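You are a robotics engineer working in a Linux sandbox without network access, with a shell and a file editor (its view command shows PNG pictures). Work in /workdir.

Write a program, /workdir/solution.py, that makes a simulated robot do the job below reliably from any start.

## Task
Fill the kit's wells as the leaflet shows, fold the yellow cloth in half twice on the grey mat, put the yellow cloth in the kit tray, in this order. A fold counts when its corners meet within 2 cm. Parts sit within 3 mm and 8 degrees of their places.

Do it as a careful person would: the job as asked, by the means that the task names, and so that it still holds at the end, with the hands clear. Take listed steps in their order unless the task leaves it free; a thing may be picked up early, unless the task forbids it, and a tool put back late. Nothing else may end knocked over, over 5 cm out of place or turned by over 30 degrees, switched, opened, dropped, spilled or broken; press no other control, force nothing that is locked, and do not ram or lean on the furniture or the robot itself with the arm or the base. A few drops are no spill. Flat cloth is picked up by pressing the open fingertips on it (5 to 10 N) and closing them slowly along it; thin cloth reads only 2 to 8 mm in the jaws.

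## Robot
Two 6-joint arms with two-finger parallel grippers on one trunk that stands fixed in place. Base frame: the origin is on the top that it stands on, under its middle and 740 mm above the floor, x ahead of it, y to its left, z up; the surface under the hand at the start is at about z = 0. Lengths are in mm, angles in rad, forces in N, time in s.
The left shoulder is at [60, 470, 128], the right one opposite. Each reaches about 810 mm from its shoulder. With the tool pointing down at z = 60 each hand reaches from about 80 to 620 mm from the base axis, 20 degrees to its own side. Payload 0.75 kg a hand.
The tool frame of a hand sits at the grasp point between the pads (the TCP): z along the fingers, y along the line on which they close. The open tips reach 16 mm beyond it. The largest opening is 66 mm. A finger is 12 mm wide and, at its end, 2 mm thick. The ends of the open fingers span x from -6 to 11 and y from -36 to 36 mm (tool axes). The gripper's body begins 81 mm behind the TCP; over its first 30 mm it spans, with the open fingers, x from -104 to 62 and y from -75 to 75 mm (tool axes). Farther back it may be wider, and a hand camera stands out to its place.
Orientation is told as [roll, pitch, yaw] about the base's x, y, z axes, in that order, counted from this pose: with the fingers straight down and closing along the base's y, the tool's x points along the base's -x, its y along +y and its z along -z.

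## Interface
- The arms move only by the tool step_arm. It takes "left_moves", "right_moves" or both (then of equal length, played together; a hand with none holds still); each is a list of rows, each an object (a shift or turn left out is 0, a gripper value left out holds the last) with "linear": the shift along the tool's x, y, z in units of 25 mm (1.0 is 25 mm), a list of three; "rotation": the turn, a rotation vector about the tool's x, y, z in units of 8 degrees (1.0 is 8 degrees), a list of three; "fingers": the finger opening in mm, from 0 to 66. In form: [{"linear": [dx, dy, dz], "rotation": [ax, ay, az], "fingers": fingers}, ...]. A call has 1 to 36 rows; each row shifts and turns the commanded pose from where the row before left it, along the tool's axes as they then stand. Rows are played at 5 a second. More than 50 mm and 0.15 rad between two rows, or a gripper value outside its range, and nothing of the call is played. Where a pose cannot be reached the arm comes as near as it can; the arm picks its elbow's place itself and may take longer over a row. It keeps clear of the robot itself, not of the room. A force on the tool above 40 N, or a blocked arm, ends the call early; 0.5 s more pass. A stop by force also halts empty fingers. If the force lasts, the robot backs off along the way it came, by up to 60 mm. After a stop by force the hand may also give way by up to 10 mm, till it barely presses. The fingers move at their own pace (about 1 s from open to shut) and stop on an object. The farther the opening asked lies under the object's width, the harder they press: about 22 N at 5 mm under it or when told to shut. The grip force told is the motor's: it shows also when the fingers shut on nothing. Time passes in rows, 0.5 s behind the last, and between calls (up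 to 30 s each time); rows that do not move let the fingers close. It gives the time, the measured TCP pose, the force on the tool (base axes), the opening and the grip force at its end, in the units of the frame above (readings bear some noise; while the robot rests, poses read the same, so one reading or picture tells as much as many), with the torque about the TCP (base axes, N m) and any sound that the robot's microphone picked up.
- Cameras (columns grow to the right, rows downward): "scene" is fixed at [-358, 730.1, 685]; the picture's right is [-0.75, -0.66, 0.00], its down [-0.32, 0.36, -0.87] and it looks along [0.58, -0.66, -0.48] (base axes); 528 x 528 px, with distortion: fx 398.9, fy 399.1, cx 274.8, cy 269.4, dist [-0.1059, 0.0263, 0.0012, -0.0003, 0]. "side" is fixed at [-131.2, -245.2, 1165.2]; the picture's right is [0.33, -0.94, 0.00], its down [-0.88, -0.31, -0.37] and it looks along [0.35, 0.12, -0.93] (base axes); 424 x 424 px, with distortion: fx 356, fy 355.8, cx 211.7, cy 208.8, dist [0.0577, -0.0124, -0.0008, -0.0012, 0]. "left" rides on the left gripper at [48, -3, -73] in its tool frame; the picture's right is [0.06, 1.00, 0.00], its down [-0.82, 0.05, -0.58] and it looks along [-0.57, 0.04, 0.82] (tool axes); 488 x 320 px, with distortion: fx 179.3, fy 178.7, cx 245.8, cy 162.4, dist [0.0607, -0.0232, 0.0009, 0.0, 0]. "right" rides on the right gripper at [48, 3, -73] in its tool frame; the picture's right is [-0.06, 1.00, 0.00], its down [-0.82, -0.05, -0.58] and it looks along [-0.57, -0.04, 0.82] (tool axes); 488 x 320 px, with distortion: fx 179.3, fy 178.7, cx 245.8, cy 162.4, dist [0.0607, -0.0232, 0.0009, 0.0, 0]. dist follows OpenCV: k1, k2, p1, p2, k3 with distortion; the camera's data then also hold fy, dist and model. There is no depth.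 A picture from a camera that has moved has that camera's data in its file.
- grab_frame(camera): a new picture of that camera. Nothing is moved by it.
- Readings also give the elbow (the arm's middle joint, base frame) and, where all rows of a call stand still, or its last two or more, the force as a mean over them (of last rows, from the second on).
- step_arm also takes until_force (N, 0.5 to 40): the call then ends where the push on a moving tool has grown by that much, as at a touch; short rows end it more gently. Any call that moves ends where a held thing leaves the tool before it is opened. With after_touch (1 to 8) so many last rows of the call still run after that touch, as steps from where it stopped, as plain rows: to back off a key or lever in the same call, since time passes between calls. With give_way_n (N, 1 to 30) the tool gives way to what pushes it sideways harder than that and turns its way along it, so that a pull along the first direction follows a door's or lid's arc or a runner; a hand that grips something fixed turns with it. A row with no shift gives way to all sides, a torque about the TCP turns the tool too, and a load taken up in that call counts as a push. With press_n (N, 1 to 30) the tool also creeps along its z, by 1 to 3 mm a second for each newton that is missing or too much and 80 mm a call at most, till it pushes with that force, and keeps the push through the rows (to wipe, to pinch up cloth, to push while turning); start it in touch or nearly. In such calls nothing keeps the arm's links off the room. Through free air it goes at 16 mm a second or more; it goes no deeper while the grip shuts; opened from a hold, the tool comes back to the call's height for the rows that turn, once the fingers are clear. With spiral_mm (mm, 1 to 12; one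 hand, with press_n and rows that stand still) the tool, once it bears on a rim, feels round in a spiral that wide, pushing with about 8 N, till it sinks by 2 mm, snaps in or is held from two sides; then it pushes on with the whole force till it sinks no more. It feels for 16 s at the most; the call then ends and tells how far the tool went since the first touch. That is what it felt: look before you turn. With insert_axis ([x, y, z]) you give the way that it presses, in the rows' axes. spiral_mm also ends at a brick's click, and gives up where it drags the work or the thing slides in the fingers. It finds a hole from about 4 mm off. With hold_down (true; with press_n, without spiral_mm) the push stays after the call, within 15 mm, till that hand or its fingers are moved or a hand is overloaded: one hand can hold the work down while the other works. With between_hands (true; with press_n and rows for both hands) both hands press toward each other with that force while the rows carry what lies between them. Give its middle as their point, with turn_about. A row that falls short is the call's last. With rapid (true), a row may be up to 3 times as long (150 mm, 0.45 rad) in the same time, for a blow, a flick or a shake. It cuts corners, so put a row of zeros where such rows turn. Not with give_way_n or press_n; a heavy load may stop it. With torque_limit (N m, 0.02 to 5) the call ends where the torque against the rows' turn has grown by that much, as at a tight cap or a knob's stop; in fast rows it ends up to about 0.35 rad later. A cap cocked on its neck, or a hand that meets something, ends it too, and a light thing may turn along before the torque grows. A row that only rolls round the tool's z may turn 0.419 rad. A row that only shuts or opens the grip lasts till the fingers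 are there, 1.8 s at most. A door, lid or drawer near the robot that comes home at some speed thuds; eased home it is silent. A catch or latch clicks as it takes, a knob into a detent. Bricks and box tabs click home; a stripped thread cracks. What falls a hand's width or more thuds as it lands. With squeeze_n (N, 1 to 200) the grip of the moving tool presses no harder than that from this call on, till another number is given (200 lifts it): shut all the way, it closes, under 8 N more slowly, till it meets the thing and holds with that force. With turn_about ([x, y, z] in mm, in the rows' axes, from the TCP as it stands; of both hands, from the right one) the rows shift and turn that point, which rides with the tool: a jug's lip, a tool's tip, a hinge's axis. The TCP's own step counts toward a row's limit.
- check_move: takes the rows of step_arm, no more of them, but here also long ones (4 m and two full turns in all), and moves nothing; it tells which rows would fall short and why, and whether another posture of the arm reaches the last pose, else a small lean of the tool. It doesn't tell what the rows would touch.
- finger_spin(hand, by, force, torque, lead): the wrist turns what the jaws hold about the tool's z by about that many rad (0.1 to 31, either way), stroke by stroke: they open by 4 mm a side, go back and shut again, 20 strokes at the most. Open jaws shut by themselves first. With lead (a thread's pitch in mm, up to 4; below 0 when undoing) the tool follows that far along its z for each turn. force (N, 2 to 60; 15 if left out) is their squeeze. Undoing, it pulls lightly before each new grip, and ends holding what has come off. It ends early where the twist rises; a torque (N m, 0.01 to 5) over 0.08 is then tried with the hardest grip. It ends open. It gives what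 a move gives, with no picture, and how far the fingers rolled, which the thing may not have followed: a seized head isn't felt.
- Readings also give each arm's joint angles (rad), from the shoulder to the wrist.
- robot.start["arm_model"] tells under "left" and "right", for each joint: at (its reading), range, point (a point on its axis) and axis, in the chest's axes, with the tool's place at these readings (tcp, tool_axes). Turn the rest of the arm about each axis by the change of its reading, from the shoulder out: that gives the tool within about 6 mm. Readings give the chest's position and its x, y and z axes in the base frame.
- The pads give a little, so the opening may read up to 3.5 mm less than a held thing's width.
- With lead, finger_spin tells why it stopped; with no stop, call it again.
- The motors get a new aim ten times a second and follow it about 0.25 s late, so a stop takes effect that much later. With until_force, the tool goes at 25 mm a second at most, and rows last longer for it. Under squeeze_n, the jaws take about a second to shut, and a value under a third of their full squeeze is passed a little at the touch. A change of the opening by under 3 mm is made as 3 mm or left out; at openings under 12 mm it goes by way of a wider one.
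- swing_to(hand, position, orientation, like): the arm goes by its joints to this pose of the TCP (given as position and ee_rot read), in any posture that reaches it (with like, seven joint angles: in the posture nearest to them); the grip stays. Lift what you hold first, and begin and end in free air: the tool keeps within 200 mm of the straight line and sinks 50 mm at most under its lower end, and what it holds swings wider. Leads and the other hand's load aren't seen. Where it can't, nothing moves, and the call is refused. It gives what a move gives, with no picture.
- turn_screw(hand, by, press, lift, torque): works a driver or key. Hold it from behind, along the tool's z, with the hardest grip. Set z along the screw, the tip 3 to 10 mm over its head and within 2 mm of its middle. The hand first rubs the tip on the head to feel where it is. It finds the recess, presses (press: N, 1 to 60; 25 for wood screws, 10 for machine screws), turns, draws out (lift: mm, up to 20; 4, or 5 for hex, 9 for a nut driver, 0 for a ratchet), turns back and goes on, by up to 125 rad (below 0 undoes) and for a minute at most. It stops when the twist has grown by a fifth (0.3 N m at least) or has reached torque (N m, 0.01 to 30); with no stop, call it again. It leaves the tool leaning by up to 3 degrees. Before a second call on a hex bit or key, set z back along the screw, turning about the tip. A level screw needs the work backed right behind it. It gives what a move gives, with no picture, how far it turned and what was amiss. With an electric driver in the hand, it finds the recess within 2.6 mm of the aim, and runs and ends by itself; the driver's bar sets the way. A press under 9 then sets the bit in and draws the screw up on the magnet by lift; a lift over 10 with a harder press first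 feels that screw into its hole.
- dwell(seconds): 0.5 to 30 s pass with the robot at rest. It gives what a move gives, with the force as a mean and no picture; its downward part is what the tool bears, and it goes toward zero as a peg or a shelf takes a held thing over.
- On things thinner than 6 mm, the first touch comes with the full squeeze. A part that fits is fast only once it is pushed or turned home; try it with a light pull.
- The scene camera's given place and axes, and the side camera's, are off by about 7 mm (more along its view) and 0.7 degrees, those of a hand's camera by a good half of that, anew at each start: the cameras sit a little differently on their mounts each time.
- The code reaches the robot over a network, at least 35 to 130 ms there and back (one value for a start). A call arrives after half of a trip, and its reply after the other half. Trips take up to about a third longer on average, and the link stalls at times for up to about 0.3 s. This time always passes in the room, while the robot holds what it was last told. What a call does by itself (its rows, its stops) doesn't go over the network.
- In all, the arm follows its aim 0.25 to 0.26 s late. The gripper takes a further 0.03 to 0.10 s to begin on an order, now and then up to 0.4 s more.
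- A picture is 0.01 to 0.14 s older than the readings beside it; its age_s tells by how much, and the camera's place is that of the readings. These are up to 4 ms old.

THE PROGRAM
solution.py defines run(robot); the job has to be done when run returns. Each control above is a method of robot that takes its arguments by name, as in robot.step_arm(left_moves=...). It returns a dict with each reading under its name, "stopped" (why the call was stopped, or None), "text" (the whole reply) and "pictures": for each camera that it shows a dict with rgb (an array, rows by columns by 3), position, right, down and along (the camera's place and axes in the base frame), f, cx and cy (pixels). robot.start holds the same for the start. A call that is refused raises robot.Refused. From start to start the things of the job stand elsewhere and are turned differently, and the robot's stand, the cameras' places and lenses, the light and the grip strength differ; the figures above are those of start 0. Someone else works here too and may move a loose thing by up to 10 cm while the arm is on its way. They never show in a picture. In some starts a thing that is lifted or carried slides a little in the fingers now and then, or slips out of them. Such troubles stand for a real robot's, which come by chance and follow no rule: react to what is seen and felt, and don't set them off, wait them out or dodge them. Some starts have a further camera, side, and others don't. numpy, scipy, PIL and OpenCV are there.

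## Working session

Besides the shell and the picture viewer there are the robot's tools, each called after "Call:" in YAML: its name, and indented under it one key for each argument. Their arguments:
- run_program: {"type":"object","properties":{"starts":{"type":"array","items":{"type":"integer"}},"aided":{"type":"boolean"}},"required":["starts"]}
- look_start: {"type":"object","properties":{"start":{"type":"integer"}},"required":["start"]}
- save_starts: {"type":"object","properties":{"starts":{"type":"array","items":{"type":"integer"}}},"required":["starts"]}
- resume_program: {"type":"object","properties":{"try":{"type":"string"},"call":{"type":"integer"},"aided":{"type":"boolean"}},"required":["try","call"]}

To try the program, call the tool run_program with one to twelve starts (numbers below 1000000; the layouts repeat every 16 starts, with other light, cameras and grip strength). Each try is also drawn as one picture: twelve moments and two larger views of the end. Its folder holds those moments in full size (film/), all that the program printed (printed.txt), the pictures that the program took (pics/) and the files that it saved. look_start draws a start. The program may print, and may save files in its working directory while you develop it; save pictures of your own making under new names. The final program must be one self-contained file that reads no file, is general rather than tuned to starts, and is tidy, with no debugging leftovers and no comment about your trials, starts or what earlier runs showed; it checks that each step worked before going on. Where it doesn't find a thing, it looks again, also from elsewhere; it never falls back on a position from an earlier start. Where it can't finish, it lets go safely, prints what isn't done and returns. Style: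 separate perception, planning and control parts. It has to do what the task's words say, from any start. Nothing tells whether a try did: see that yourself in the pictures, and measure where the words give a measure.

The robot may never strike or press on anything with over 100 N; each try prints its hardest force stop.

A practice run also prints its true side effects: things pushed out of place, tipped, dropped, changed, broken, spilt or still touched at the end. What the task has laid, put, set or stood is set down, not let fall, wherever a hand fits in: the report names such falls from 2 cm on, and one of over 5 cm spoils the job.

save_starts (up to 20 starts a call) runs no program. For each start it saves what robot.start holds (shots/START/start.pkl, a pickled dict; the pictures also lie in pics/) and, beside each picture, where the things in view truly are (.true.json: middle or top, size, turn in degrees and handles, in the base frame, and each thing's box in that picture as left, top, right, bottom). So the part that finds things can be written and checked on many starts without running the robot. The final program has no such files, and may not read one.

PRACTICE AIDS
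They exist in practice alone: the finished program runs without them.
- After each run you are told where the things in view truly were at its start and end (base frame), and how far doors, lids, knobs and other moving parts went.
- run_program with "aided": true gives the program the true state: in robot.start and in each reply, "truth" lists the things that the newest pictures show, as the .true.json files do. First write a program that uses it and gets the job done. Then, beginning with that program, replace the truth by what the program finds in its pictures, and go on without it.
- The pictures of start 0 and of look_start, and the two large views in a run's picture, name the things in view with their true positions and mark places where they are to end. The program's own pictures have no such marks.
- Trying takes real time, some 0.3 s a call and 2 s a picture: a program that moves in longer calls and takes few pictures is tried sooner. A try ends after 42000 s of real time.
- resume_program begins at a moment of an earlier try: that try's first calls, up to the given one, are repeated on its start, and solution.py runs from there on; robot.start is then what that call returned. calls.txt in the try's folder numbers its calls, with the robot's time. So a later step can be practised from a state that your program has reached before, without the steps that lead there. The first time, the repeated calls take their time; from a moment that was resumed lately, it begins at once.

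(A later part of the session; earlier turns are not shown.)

```bash
cd /workdir && wc -l src/*.py dev/*.py
```

```text
   246 src/10_geometry.py
    55 src/20_parts.py
   221 src/30_views.py
   185 src/35_scene.py
   119 src/40_find_parts.py
   147 src/45_find_cloth.py
   225 src/50_paths.py
   384 src/55_cloth_plans.py
   251 src/60_control.py
    35 src/80_job.py
   125 src/82_kit.py
   183 src/84_cloth.py
    51 dev/an.py
    27 dev/ana.py
    13 dev/bench.py
     2 dev/build.py
    14 dev/calall.py
     9 dev/calls.py
    20 dev/catch.py
    55 dev/cl.py
    22 dev/dry.py
     8 dev/e2.py
     6 dev/ed.py
    63 dev/errfit.py
    55 dev/f2.py
    42 dev/fingerfit.py
    20 dev/fr.py
    32 dev/harness.py
    82 dev/lib.py
    35 dev/mock.py
    13 dev/moved.py
    23 dev/offs.py
    11 dev/opts.py
    20 dev/orth.py
    13 dev/outl.py
    12 dev/peek.py
    33 dev/pinches.py
    20 dev/plans.py
    15 dev/post.py
    49 dev/proffit.py
  2180 dev/prog.py
    27 dev/pulls.py
    36 dev/ridge.py
    16 dev/scn.py
    39 dev/show.py
    12 dev/snaps.py
    25 dev/stiff.py
    17 dev/story.py
    32 dev/trayba.py
    76 dev/trayfit.py
    13 dev/zoom.py
  5414 total
```

```bash
cd /workdir && cat src/55_cloth_plans.py
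```

```text
# ======================================================================================
# Planning: sweeps with the cloth
# ======================================================================================

# How a hand may lean: about the line on which its fingers close, and toward the inner finger.
PINCH_LEANS = grid([0, -7, 7, -14, 14, -21, 21, -28, 28], [0]) * DEG
FREE_LEANS = np.r_[grid([0, -7, 7, -14, 14, -21, 21, -28, 28, -38, 38, -50, 50], [0]), grid([0, -14, 14, -28, 28, -42, 42], [-18, 18]),
                   grid([0, -20, 20, -38, 38], [-38, 38])] * DEG
HOVER = 90.0
RELEASE_GAP, DRAW_OFF = 13.0, 24.0
IMPOSSIBLE = -500


class P_:
    gap = 42
    height = 6
    gap1, inset1, height1 = 44, 20, 7
    gap2, inset2, inset2open, lean2, height2, press2 = 44, 14, 8, 20, 9, 6
    stow_at, stow_gap, stow_z, stow_height, stow_lift = 124, 38, 5.5, 10, 58
    unroll, swerve = 65, 27
    rounds = 14


@dataclass
class Stop:
    """A place that the fingertips pass and the way from them in which the inner finger lies.

    The hand may turn from that way by play.  If a slant is given, the fingers point inward by just that angle;
    if outward is, the hand leans that way by at least the sine that is its length, and its camera is on that side.
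    """
    point: np.ndarray
    inner: np.ndarray
    play: float = 0.0
    slant: float = None
    outward: np.ndarray = None


@dataclass
class Sweep:
    """The tool poses of one hand from its pinch to its release; side is that of the inner finger along the tool's y."""
    poses: list
    surfaces: list
    side: int
    gap: float
    merit: float


def rate(room, ease=1.0):
    """What it costs to have this little room round an arm, and this little ease in its joints."""
    return room - 16 + 30 * np.minimum(ease - 0.3, 0) - 1e3 * ((room < 2) | (ease < 0.04))


class Choices:
    """All ways in which a hand can stand at each of its stops, and how good they are by room and reach."""

    def __init__(self, arm, scene, stops, gap, side):
        self.side, self.gap, self.stages = side, gap, []
        for stop in stops:
            body = tips = hand_points(gap if stop is stops[0] else 8)
            if stop is stops[-1] and self.stages:
                body = np.r_[body, hand_points(RELEASE_GAP + 5)[::2] - side * DRAW_OFF * Y]
            leans = FREE_LEANS if self.stages and stop.slant is None else PINCH_LEANS - [0, stop.slant or 0]
            stances = np.array([(*lean, turn) for lean in leans for turn in {0, -stop.play, stop.play}])
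            yaw = bearing(side * stop.inner) - np.pi / 2
            poses = [tool_pose(stop.point, yaw + turn, pitch, -side * toward) * Pose(-TIP) for pitch, toward, turn in stances]
            poses = [pose.shifted(max(0.1 - pose(tips)[:, 2].min(), 0) * Z) for pose in poses]
            joints = np.array([arm.joints(pose) for pose in poses])
            ease = np.array([arm.margin(q) for q in joints])
            if stop.outward is not None:
                ease -= [(pose.R[:, 2] + stop.outward) @ stop.outward > 0 or pose.R[:, 0] @ stop.outward < 0 for pose in poses]
            kept = np.flatnonzero(ease >= min(0.04, ease.max()))
            poses, surfaces = [poses[index] for index in kept], np.float32([arm.surfaces(q, body) for q in joints[kept]])
            merit = rate(self.room(scene, surfaces), ease[kept]) - 5 * norm(stances[kept] * [1, 1.5, 3])
            if not self.stages:
                above = [arm.joints(pose.shifted(HOVER * Z)) for pose in poses]
                merit += rate(self.room(scene, np.array([arm.surfaces(q, body) for q in above])), np.array([arm.margin(q) for q in above])) / 2
                merit -= 20 * stances[kept, 0] ** 2
            good = np.argsort(-merit)[:40]
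            self.stages.append(([poses[index] for index in good], joints[kept][good], surfaces[good], merit[good], stances[kept, 0][good]))

    @staticmethod
    def room(scene, surfaces):
        return room_for(scene, np.maximum(surfaces[:, 0], [-np.inf, -np.inf, 0]))

    def best(self, stiffness, others=None):
        """The best sweep, if twisting the cloth costs stiffness and the other arm has these surfaces at the stops."""
        totals, trails, last = np.zeros(1), [[]], None
        for index, (_, joints, surfaces, merit, pitches) in enumerate(self.stages):
            if others is not None:
                merit = merit + rate(room_beside(others[index], surfaces))
            table = totals[:, None] + merit
            if last is not None:
                steps = abs(last[0][:, None] - joints)[..., 3:].max(-1)
                table = table - 6 * steps - 1e3 * (steps > 2.6) - stiffness * abs(last[1][:, None] - pitches)
            totals, trails, last = table.max(0), [trails[before] + [choice] for choice, before in enumerate(table.argmax(0))], (joints, pitches)
        chosen = list(zip(self.stages, trails[totals.argmax()]))
        return Sweep([stage[0][choice] for stage, choice in chosen], [stage[2][choice] for stage, choice in chosen],
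                     self.side, self.gap, totals.max())


def merit_of(sweeps):
    return sum(sweep.merit for sweep in sweeps.values())


def best_sweeps(arms, scene, stops, gap, stiffness):
    """The best way to take one hand, or both together, through their stops, leaning as room and reach need."""
    choices = {name: [Choices(arms[name], scene, own, gap, side) for side in (1, -1)] for name, own in stops.items()}

    def best(name, others=None):
        return max((choice.best(stiffness, others) for choice in choices[name]), key=lambda sweep: sweep.merit)

    alone = {name: best(name) for name in stops}
    if len(stops) == 1 or merit_of(alone) < IMPOSSIBLE:
        return alone
    plans = []
    for first, second in itertools.permutations(stops):
        plan = {first: best(first, [[stop.point + np.outer(np.arange(0, 240, 20), Z)] * 2 for stop in stops[second]])}
        for name, other in ((second, first), (first, second), (second, first)):
            plan[name] = best(name, plan[other].surfaces)
        plans.append(plan)
    return max(plans, key=merit_of)


def is_clear_between(arms, scene, sweeps):
    """Whether there is room and reach on the legs from stop to stop too."""
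    paths = joint_paths(arms, {name: sweep.poses for name, sweep in sweeps.items()}, 200)
    surfaces = {name: np.array([arms[name].surfaces(q, hand_points(8)) for q in path]) for name, path in paths.items()}
    if len(sweeps) == 2 and min(room_beside(*pair) for pair in zip(*surfaces.values())) <= 0:
        return False
    return all(Choices.room(scene, surfaces[name]).min() > 0 and min(map(arms[name].margin, path)) > -0.1 for name, path in paths.items())


def plan_sweeps(arms, scene, stops, gap, stiffness=0.0):
    """The sweeps through the stops; None if there is no room or reach for them."""
    for part in ({name: own[:1] for name, own in stops.items()}, stops):
        sweeps = best_sweeps(arms, scene, part, gap, stiffness)
        if merit_of(sweeps) < IMPOSSIBLE:
            return None
    if not is_clear_between(arms, scene, sweeps):
        LOG("not clear between")
        return None
    return sweeps


# ======================================================================================
# Planning: spreading the cloth
# ======================================================================================

def turning(start, end, share):
    return heading(bearing(start) + share * wrap(bearing(end) - bearing(start)))


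def place_for_square(scene):
    """Where on the mat the cloth can be spread, with room for the hands beyond its far edge."""
    far_edge = grid([132], np.linspace(-170, 170, 12), [5])
    squares = [placed(x, 165, 0) for x in range(255, 210, -5)]
    return next((square for square in squares if room_for(scene, square(far_edge)) > 10), squares[-1])


def pull_options(outline, scene, square, last):
    """Corners and shifts to draw them outward by, those first that take up most slack and leave the cloth nearest to its place."""
    corners, options = outline.outer_corners(), []
    for index, corner in enumerate(corners):
        others = np.roll([other.tip for other in corners], -index, 0)[1:]
        spans, full = norm(corner.tip - others), (CLOTH_SIDE - 4) * np.sqrt([1, 2, 1])
        ways = unit(np.linspace(unit(corner.tip - others[0]), unit(corner.tip - others[2]), 9))
        for shift in (ways[:, None] * np.arange(30, 340, 15)[:, None]).reshape(-1, 3):
            goal = corner.tip + shift
            drawn = norm(goal - others)
            tips = np.r_[[goal], goal + np.minimum(drawn, full)[:, None] * unit(others - goal)]
            taken_up = np.minimum(drawn - spans, np.maximum(np.minimum(4 * (full - spans - 6), 1.2 * (full - spans) + 30), 0))
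            merit = taken_up @ [1, 0.5, 1] * (0.6 + 0.4 * corner.merit) * (0.4 if norm(corner.tip - last) < 60 else 1)
            (x, y, _), middle = square.inverse()([goal, tips.mean(0)])
            merit -= norm(middle * [1, 0.6, 0]) ** 2 / 60 + (abs(x) - 0.75 * abs(y)) ** 2 / 80 + 0.05 * norm(shift)
            if x < 146 and y < 222:
                options.append((merit, corner, shift, tips))
    for _, corner, shift, tips in sorted(options, key=lambda option: -option[0]):
        trail = np.r_[np.linspace(tips, np.roll(tips, 1, 0), 12).reshape(-1, 3), np.linspace(corner.tip, tips[0], 12)]
        if room_for(scene, trail + 6 * Z) > 6 and (abs(scene.mat.inverse()(tips[0])) <= MAT_HALF + 1).all():
            yield corner, shift


def plan_pulls(arms, scene, outline, square, last):
    """Sweeps with which a fingertip draws a corner outward over the table, the best first."""
    for corner, shift in itertools.islice(pull_options(outline, scene, square, last), 0, 90, 3):
        point = outline.foothold(corner.tip, corner.inward, 12)
        for name, yaw in itertools.product(arms if point is not None else (), np.array([0, 90, 45, -45]) * DEG):
            sweeps = plan_sweeps(arms, scene, {name: [Stop(place, heading(yaw), slant=0) for place in (point, point + shift)]}, 0, 20)
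            if sweeps:
                LOG("PULL", name, corner.tip, shift, WHICH(corner), round(norm(point - corner.tip)))
                yield "pull", sweeps
                break


def edge_options(outline, creased):
    """Pairs of corners to lift the cloth by, anticlockwise, those first that are likeliest to be the ends of one of its edges.

    Each comes with whether that is sure, which it isn't near the creased places.
    """
    corners, options = outline.corners(), []
    merits = {corner: corner.merit * all(norm((corner.tip - place)[:2]) > 70 for place in creased) for corner in corners}
    for first, second in itertools.permutations(corners, 2):
        edge, way = outline.edge(first, second), unit(second.tip - first.tip)
        if len(edge) <= len(outline.points) / 2 and 225 < norm(second.tip - first.tip) < 345:
            passed = max([c.merit for c in corners if 0 < (c.place - first.place) % len(outline.points) < len(edge) + 30], default=0)
            bow = abs(np.cross(edge - first.tip, way)[:, 2]).max()
            straight, whole = np.exp(-(bow / 30) ** 2), np.exp(-((norm(np.diff(edge, axis=0)).sum() - CLOTH_SIDE) / 30) ** 2)
            sure = min(merits[first], merits[second]) > 0.45 + 0.2 * way[1] and bow < 24 and whole > 0.5
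            options.append((merits[first] + merits[second] + straight + whole - 0.5 * passed + sure * (3 - way[1] / 2), first, second, sure))
    return [option[1:] for option in sorted(options, key=lambda option: -option[0])]


def spread_stops(pinches, place):
    """Stops that lift the cloth till it hangs from both hands, and lay it out along a frame's x, with the held edge tucked in at its origin."""
    way = np.sign(place.R[0, 0])
    ends = np.array([pinches[name].point for name in ("right", "left")])
    across, half, stops = unit(ends[1] - ends[0]), norm(ends[1] - ends[0]) / 2, {}
    inner = np.sign(pinches["left"].inner @ np.cross(across, Z)) * way * place.R[:, 0]
    path = [(-268, 300), (-258, 240), (-215, 218), (-113, 105), (-40, 25), (0, P_.height)]
    for name, side in (("right", -1), ("left", 1)):
        pinch = pinches[name]
        halfway = (ends.mean(0) + place(path[0][0] * X)) / 2 + side * (half - 3) * turning(across, way * place.R[:, 1], 0.5)
        stops[name] = [pinch, Stop(pinch.point - side * 3 * across + 70 * Z, pinch.inner, 20 * DEG),
                       Stop(halfway + 220 * Z, turning(pinch.inner, inner, 0.5), 20 * DEG)]
        stops[name] += [Stop(place([x, way * side * half, z]), inner) for x, z in path]
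    return stops


def plan_spread(arms, scene, outline, square, first, second):
    """The sweeps that spread the cloth by a pair of corners, away from the robot or toward it; None if there are none."""
    inner = np.cross(Z, unit(second.tip - first.tip))
    points = [outline.foothold(corner.tip, inner, P_.gap) for corner in (first, second)]
    if any(point is None for point in points) or norm(points[0] - points[1]) < 190:
        return None
    options = [("spread away", ("right", "left"), placed(103, 0, 0))]
    options += [("spread near", ("left", "right"), placed(x, y, np.pi)) for x, y in ((-155, 40), (-145, 30), (-130, 30), (-120, 10))]
    for kind, names, place in options:
        pinches = {name: Stop(point, inner) for name, point in zip(names, points)}
        sweeps = unit(pinches["left"].point - pinches["right"].point)[1] > -0.2 and plan_sweeps(
            arms, scene, spread_stops(pinches, square * place), P_.gap)
        if sweeps:
            LOG("SPREAD", 1 if "away" in kind else -1, place.p, round(merit_of(sweeps)), names, [(c.tip[:2], WHICH(c)) for c in (first, second)],
                [np.round(s.poses[-1].R[:2, 2] * 100) for s in sweeps.values()])
            return kind, sweeps
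    return None


def plan_unroll(arms, scene, outline, way):
    """The sweep with which fingertips draw the spread cloth away (way 1) or near (-1), so that a tuck in the trailing edge rolls out."""
    edge, _ = line_across(*outline.quad(way * X)[1:3])
    for shift in grid([P_.unroll, 50], [0, 20, -20, 40, -40, 60, -60], [0]) @ edge.R.T:
        border = outline.points[::10] + shift
        if room_for(scene, border + 3 * Z) > 4 and (abs(scene.mat.inverse()(border)) <= MAT_HALF + 1).all():
            sweeps = plan_sweeps(arms, scene, {"left": [Stop(edge(-25 * X) + step, edge.R[:, 1]) for step in (0, shift)]}, 60, 20)
            if sweeps:
                LOG("UNROLL", way, shift)
                return "slide away" if way > 0 else "slide near", sweeps
    return None


def in_a_row(made, kind):
    return len(list(itertools.takewhile(lambda move: move.startswith(kind), made[::-1])))


def opening_moves(arms, scene, outline, square, left_at, made):
    """Ways to open the cloth further, the best first, each as its kind and its sweeps.

    made lists the kinds of move so far, and left_at is where the fingers last let go.
    """
    pulled, slid, share = in_a_row(made, "pull"), in_a_row(made, "slide"), outline.area / CLOTH_SIDE ** 2
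    if (in_a_row(made, "spread") and share > 0.75) or (0 < slid < 3 and share < 0.95):
        way = 1 if made[-1].endswith("near") else -1
        yield from filter(None, (plan_unroll(arms, scene, outline, sign * way) for sign in (1, -1)))
    pulls = plan_pulls(arms, scene, outline, square, left_at[-1] if pulled else np.inf)
    if len(made) < 2 or (share > 0.9 and pulled < 4):
        yield from itertools.islice(pulls, 1)
    for first, second, sure in edge_options(outline, [] if pulled or slid else left_at)[:5] if share > 0.4 else []:
        if sure or pulled >= 5:
            yield from filter(None, [plan_spread(arms, scene, outline, square, first, second)])
    yield from pulls


# ======================================================================================
# Planning: folding the cloth
# ======================================================================================

def laying_stops(line, spots, hang, laid, height, swerve=0.0):
    """Stops that pinch the cloth at spots along a frame's y, lift it till it hangs, and lay it down behind another frame.

    Its free end brushes the table in passing and so trails flat, and the rest comes down drawn tight.
    With a swerve the left hand starts farther back, turned by that angle about the right one, and so brushes longer.
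    """
    stops = {}
    for name, y in spots.items():
        slack = y - np.sign(y)
        stops[name] = [Stop(line(y * Y), -line.R[:, 0]), Stop(line([0, slack, hang + 20]), -line.R[:, 0])]
        for x, z, turn in ((-hang - 45, hang + 22, swerve), (-hang - 25, hang - 4, swerve), (-hang + 20, hang - 16, 0), (-22, 26, 0), (0, height, 0)):
            frame = laid * placed(x, spots["right"], turn)
            stops[name].append(Stop(frame([0, slack - spots["right"], z]), -frame.R[:, 0], slant=0 if z < 30 else None))
    return stops


def line_across(start, end):
    """A frame midway between two points with its y toward the second, and half their distance."""
    return placed(*(start + end)[:2] / 2, bearing(np.cross(end - start, Z))), norm(end - start) / 2


def first_plan(arms, scene, options, gap):
    """The sweeps for the first of some sets of stops that has any."""
    sweeps = next(filter(None, (plan_sweeps(arms, scene, stops, gap, 20) for stops in options)), None)
    LOG("PLAN", sweeps and (round(merit_of(sweeps)), {n: (s.poses[-1](TIP), np.round(s.poses[0].R[:, 2] * 100), np.round(s.poses[-1].R[:, 2] * 100), s.side) for n, s in sweeps.items()}))
    return sweeps


def plan_first_fold(arms, scene, outline):
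    """The sweeps that pinch the flat cloth at both ends of its middle line, so that its halves hang together, and lay it down so."""
    tips = outline.quad(X)
    line, half = line_across(*(tips[[0, 3]] + tips[[1, 2]]) / 2)
    spots = {"right": P_.inset1 - half, "left": half - P_.inset1}
    places = [placed(x, y, -37 * DEG) * Pose(50 * X) for x, y in ((210, 112), (212, 124), (198, 112), (200, 126), (225, 124))]
    return first_plan(arms, scene, (laying_stops(line, spots, 155 - P_.gap1 / 2, laid, P_.height1) for laid in places), P_.gap1)


def gate_of(scene):
    """A frame in the gap between the mast and the nearest part in its well, with its x on the way into the tray's bay."""
    part = min(PARTS, key=lambda part: norm(scene.tray(part.well.p)))
    well = at_height(scene.tray(part.well.p), 0)
    return line_across(ROBOT_FOOTPRINTS[0][2] * unit(well), well - part.radius * unit(well))[0]


def plan_second_fold(arms, scene, outline):
    """The sweeps that pinch both layers of the strip at the ends of its middle line, and lay it down facing the gate.

    At the open side the hand leans outward, so that the lower ends of its fingertips bear hard on the edges of both layers.
    """
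    tips = outline.quad(gate_of(scene).R[:, 0])
    line, half = line_across(*(tips[[0, 3]] + tips[[1, 2]]) / 2)
    ends = line.inverse()(outline.points)
    edge = np.median(ends[(abs(abs(ends[:, 0]) - P_.gap2 / 2) < 12) & (ends[:, 1] < 0), 1])
    LOG("edge", edge + half, "width", half - edge)
    spots = {"right": half - P_.inset2, "left": edge + P_.inset2open}

    def stops_at(laid):
        stops = laying_stops(line, spots, 155 - P_.gap2 / 2, laid, P_.height2, -P_.swerve * DEG)
        stops["left"][0].outward = -np.sin(P_.lean2 * DEG) * line.R[:, 1]
        return stops
    places = [placed(x, y, yaw * DEG) for x, y, yaw in ((182, 58, -128), (190, 55, -135), (172, 72, -135), (195, 70, -128), (172, 58, -150))]
    return first_plan(arms, scene, map(stops_at, places), P_.gap2)


def plan_stow(arms, scene, outline, deeper=0):
    """The sweep that takes the folded cloth by its raised fold and draws it low over the rim into the tray's bay, so that it never hangs."""
    gate = gate_of(scene)
    tips = outline.quad(gate.R[:, 0])
    back, edge = (tips[0] + tips[3]) / 2, line_across(*tips[1:3])[0]
    point = edge([edge.inverse()(back)[0] + P_.stow_at + (P_.stow_gap - deeper) / 2, 0, 0 if deeper else P_.stow_z])
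    pinch = Stop(point, -edge.R[:, 0], slant=0)
    stops = [pinch, Stop(pinch.point + edge.R @ [5, 0, 25], pinch.inner)]
    stops += [Stop(gate([x, 0, z]), -gate.R[:, 0]) for x, z in ((-25, P_.stow_lift - 5), (40, P_.stow_lift))]
    stops += [Stop(scene.tray(point), scene.tray.R @ heading(turn * DEG), slant=slant) for point, turn, slant in
              (((-42, 55, P_.stow_lift), 75, None), ((-38, -10, 48), 90, None), ((-34, -42, 30), 90, 0), ((-32, -62, TRAY_FLOOR + P_.stow_height), 90, 0))]
    return first_plan(arms, scene, [{"right": stops}], P_.stow_gap + deeper)


def cloth_lookouts(arm, spot, spread):
    """Tool poses from which a hand's camera sees the table round a spot, strip by strip, from as nearly above as it can."""
    toward = np.sign(arm.shoulder[1])
    poses = []
    for x, y in np.array([(-0.45, 0.95), (0.45, 0.3), (-0.45, -0.3), (0.45, -0.95)]) * [spread, toward * spread]:
        target = at_height(spot, 0) + [x, y, 0]
        options = (gaze(arm, target + [0, toward * 70, height] + back * unit((arm.shoulder - target) * [1, 1, 0]), target, -toward * 90 * DEG)
                   for back in (0, 40, -40, 80, -80, 120, 170, 230, 300) for height in (330, 290))
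        poses += itertools.islice((pose for pose in options if arm.margin(arm.joints(pose)) > 0.06), 1)
    return poses


def gaze(arm, eye, spot, yaw):
    """A tool pose with the camera at eye that has a spot in the part of its picture that the fingers leave free."""
    level = tool_pose([0, 0, 0], yaw).R
    sight, wanted = level @ unit([-0.25, 0, 1]), unit(spot - eye)
    R = rotation(unit(np.cross(sight, wanted)) * np.arccos(sight @ wanted)) @ level
    return Pose(eye - R @ arm.mount.p, R)
```

```bash
cd /workdir && cat src/84_cloth.py
```

```text
# ======================================================================================
# The job: the cloth
# ======================================================================================

PARKS = {"left": tool_pose([300, 400, 230], -60 * DEG), "right": tool_pose([260, -330, 230], 45 * DEG)}


class Grips:
    """The hands as they pinch, carry and release the cloth."""

    def __init__(self, driver, scene):
        self.driver, self.scene, self.hands = driver, scene, driver.hands

    def park(self, name):
        if norm(self.hands[name].goal.p - PARKS[name].p) > 30:
            self.driver.swing(self.scene, name, PARKS[name], FULL_GAP)

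    def approach(self, sweeps, outline):
        """Brings the hands above their pinches; tells if the cloth still lies there."""
        if "right" not in sweeps:
            self.park("right")
        elif norm((self.hands["left"].goal.p - sweeps["right"].poses[0].p)[:2]) < 300:
            self.park("left")
        for name in sorted(sweeps, reverse=True):
            self.driver.swing(self.scene, name, sweeps[name].poses[0].shifted(HOVER * Z), sweeps[name].gap)
        return not any([outline.has_moved(self.driver.look(name)) for name in sweeps])

    def set_down(self, sweeps, tolerance, force):
        """Presses the fingertips on the cloth with a force; with none, they just stand at their height."""
        above = {name: sweep.poses[0].shifted(12 * Z) for name, sweep in sweeps.items()}
        self.driver.move({name: pose.shifted(20 * Z) for name, pose in above.items()}, speed=120)
        for name in sweeps:
            self.hands[name].accept()
        if self.driver.move(above, speed=50):
            raise Hindered("a hand met something")
        self.driver.settle(above, tolerance=tolerance, tries=4, upright=0 if force else 1)
        self.driver.move({name: sweep.poses[0] for name, sweep in sweeps.items()}, speed=25)
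        LOG("touch", *[f"{name[0]} {(sweep.poses[0].inverse()(self.hands[name].pose(TIP)) - TIP) * [1, -sweep.side, -1]}" for name, sweep in sweeps.items()])
        if force:
            self.driver.press(sweeps, force)

    def pinch(self, sweeps, tolerance=1.0, force=6):
        """Presses the open fingertips on the cloth and shuts them along it."""
        self.set_down(sweeps, tolerance, force)
        self.driver.shut_slowly(sweeps)

    def clasp(self, sweeps, force=0):
        """Shuts the outer finger on a fold that lies before the inner one."""
        self.set_down(sweeps, 1.2, force)
        self.driver.slide_fingers({name: sweep.side for name, sweep in sweeps.items()}, 0)

    def slide(self, sweeps):
        """Draws the cloth along under the fingertips."""
        self.set_down(sweeps, 3.0, 6)
        self.driver.move({name: sweep.poses[1] for name, sweep in sweeps.items()}, speed=60)
        LOG("slid", [(self.hands[name].pose(TIP), self.hands[name].force) for name in sweeps])
        self.driver.relax()
        self.lift(sweeps)

    def carry(self, sweeps, first, last=None, speed=110):
        """Takes the hands through some of their stops together, to the end even if the cloth slips from one."""
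        routes = {name: sweep.poses[first:last] for name, sweep in sweeps.items()}
        for _ in range(4):
            if not self.driver.move(routes, speed):
                return
            passed = min(np.argmin([norm(pose.p - self.hands[name].pose.p) for pose in route]) for name, route in routes.items())
            routes = {name: route[passed:] for name, route in routes.items()}

    def land(self, sweeps):
        """Corrects the height at which the hands have come to rest."""
        self.driver.settle({name: sweep.poses[-1] for name, sweep in sweeps.items()}, tolerance=1.5, tries=2, upright=1)
        LOG("landed", {name: (self.hands[name].pose(TIP) - sweep.poses[-1](TIP), self.hands[name].gap) for name, sweep in sweeps.items()})

    def lift(self, names):
        self.driver.move({name: self.hands[name].goal.shifted(70 * Z) for name in names}, speed=80)

    def let_go(self, sweeps, drawn):
        """Opens the hands a little and draws them on, so that the pinched ridge falls over as a fold; if not drawn it stays raised."""
        self.driver.grip({name: self.hands[name].gap + RELEASE_GAP for name in sweeps})
        if drawn:
            self.driver.move({name: self.hands[name].goal.shifted(3 * Z - DRAW_OFF * sweep.side * unit(sweep.poses[-1].R[:, 1] * [1, 1, 0]))
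                              for name, sweep in sweeps.items()}, speed=60)
        self.lift(sweeps)


class Cloth:
    """Spreads and folds the cloth, and lays it in the tray."""

    def __init__(self, driver, scene, views):
        self.driver, self.scene, self.arms = driver, scene, driver.arms
        self.grips = Grips(driver, scene)
        self.square, self.left_at = place_for_square(scene), []
        self.outline = Outline(views, scene, scene.mat.p, 500, 4)

    def look(self, spot, spread, name="left"):
        """Finds the cloth's outline round a spot."""
        self.grips.park(OTHER[name])
        views = []
        for _ in range(3):
            for pose in cloth_lookouts(self.arms[name], spot, spread):
                self.driver.swing(self.scene, name, pose, FULL_GAP)
                views.append(self.driver.look(name))
            self.outline = Outline(views, self.scene, spot, 400, 2)
            if self.outline.sure.mean() > 0.97:
                break
            spot = self.outline.points[~self.outline.sure].mean(0)
        LOOKED(self, len(views))

    def take(self, sweeps, grasp, *manner):
        """Grasps the cloth; tells if all hands hold it, and else leaves them clear of it."""
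        if not (sweeps and self.grips.approach(sweeps, self.outline)):
            return False
        grasp(sweeps, *manner)
        self.driver.relax()
        hands = [self.driver.hands[name] for name in sweeps]
        LOG("pinched", *[f"{hand.name[0]} {round(hand.force[2])}N gap {hand.gap}" for hand in hands])
        if min(hand.gap for hand in hands) > 0.7:
            return True
        LOG("MISSED")
        self.driver.slide_fingers(dict.fromkeys(sweeps, 0), max(sweep.gap for sweep in sweeps.values()) + 4)
        self.grips.lift(sweeps)
        return False

    def open_further(self, kind, sweeps):
        """Makes one of the opening moves; tells if it could."""
        if not kind.startswith("spread"):
            if not self.grips.approach(sweeps, self.outline):
                return False
            self.grips.slide(sweeps)
        elif self.take(sweeps, self.grips.pinch, 2.0, 5):
            self.grips.carry(sweeps, 1, speed=130)
            self.grips.land(sweeps)
            self.grips.let_go(sweeps, drawn=True)
        else:
            return False
        self.left_at = [sweep.poses[-1](TIP) for sweep in sweeps.values()]
        return True

    def flatten(self):
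        """Draws the cloth out by its corners, and spreads it by two if need be; gives the first fold's sweeps once it lies flat."""
        failures, made = 0, []
        for _ in range(P_.rounds):
            sweeps = self.outline.is_flat() and plan_first_fold(self.arms, self.scene, self.outline)
            if sweeps:
                return sweeps
            moves = opening_moves(self.arms, self.scene, self.outline, self.square, self.left_at, made)
            kind, sweeps = next(itertools.islice(moves, failures // 2, None), (None, None))
            try:
                done = sweeps and self.open_further(kind, sweeps)
            except Hindered as reason:
                LOG("HINDERED", reason)
                self.driver.relax()
                self.grips.lift(sweeps)
                done = False
            failures, made = (0, made + [kind]) if done else (failures + 1, made)
            self.look(self.expected(kind, sweeps) if done else self.outline.centre, 150)
        return None

    def expected(self, kind, sweeps):
        """Where the cloth's middle should lie after an opening move."""
        start, end = (np.mean([sweep.poses[index](TIP) for sweep in sweeps.values()], 0) for index in (0, -1))
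        if kind.startswith("spread"):
            return end + (130 if kind.endswith("near") else -130) * X
        return self.square.p - 20 * X if kind == "pull" else self.outline.centre + end - start

    def lay(self, sweeps, tag, drawn, grasp, *manner):
        if not self.take(sweeps, grasp, *manner):
            return False
        SNAP(tag + " pinch", placed(0, 0, 0), ())
        self.grips.carry(sweeps, 1, -4, speed=100)
        SNAP(tag + " hang", placed(0, 0, 0), ())
        self.grips.carry(sweeps, -4, speed=100)
        self.grips.land(sweeps)
        SNAP(tag + " land", placed(0, 0, 0), ())
        self.grips.let_go(sweeps, drawn)
        return True

    def look_behind(self, sweeps):
        """Finds the outline of the folded cloth where the sweeps have laid it."""
        end, way = (np.mean([sweep.poses[index](TIP) for sweep in sweeps.values()], 0) for index in (-1, -3))
        self.look((end + way) / 2, 90 if len(sweeps) == 2 else 50, "right" if end[1] < -100 else "left")
```

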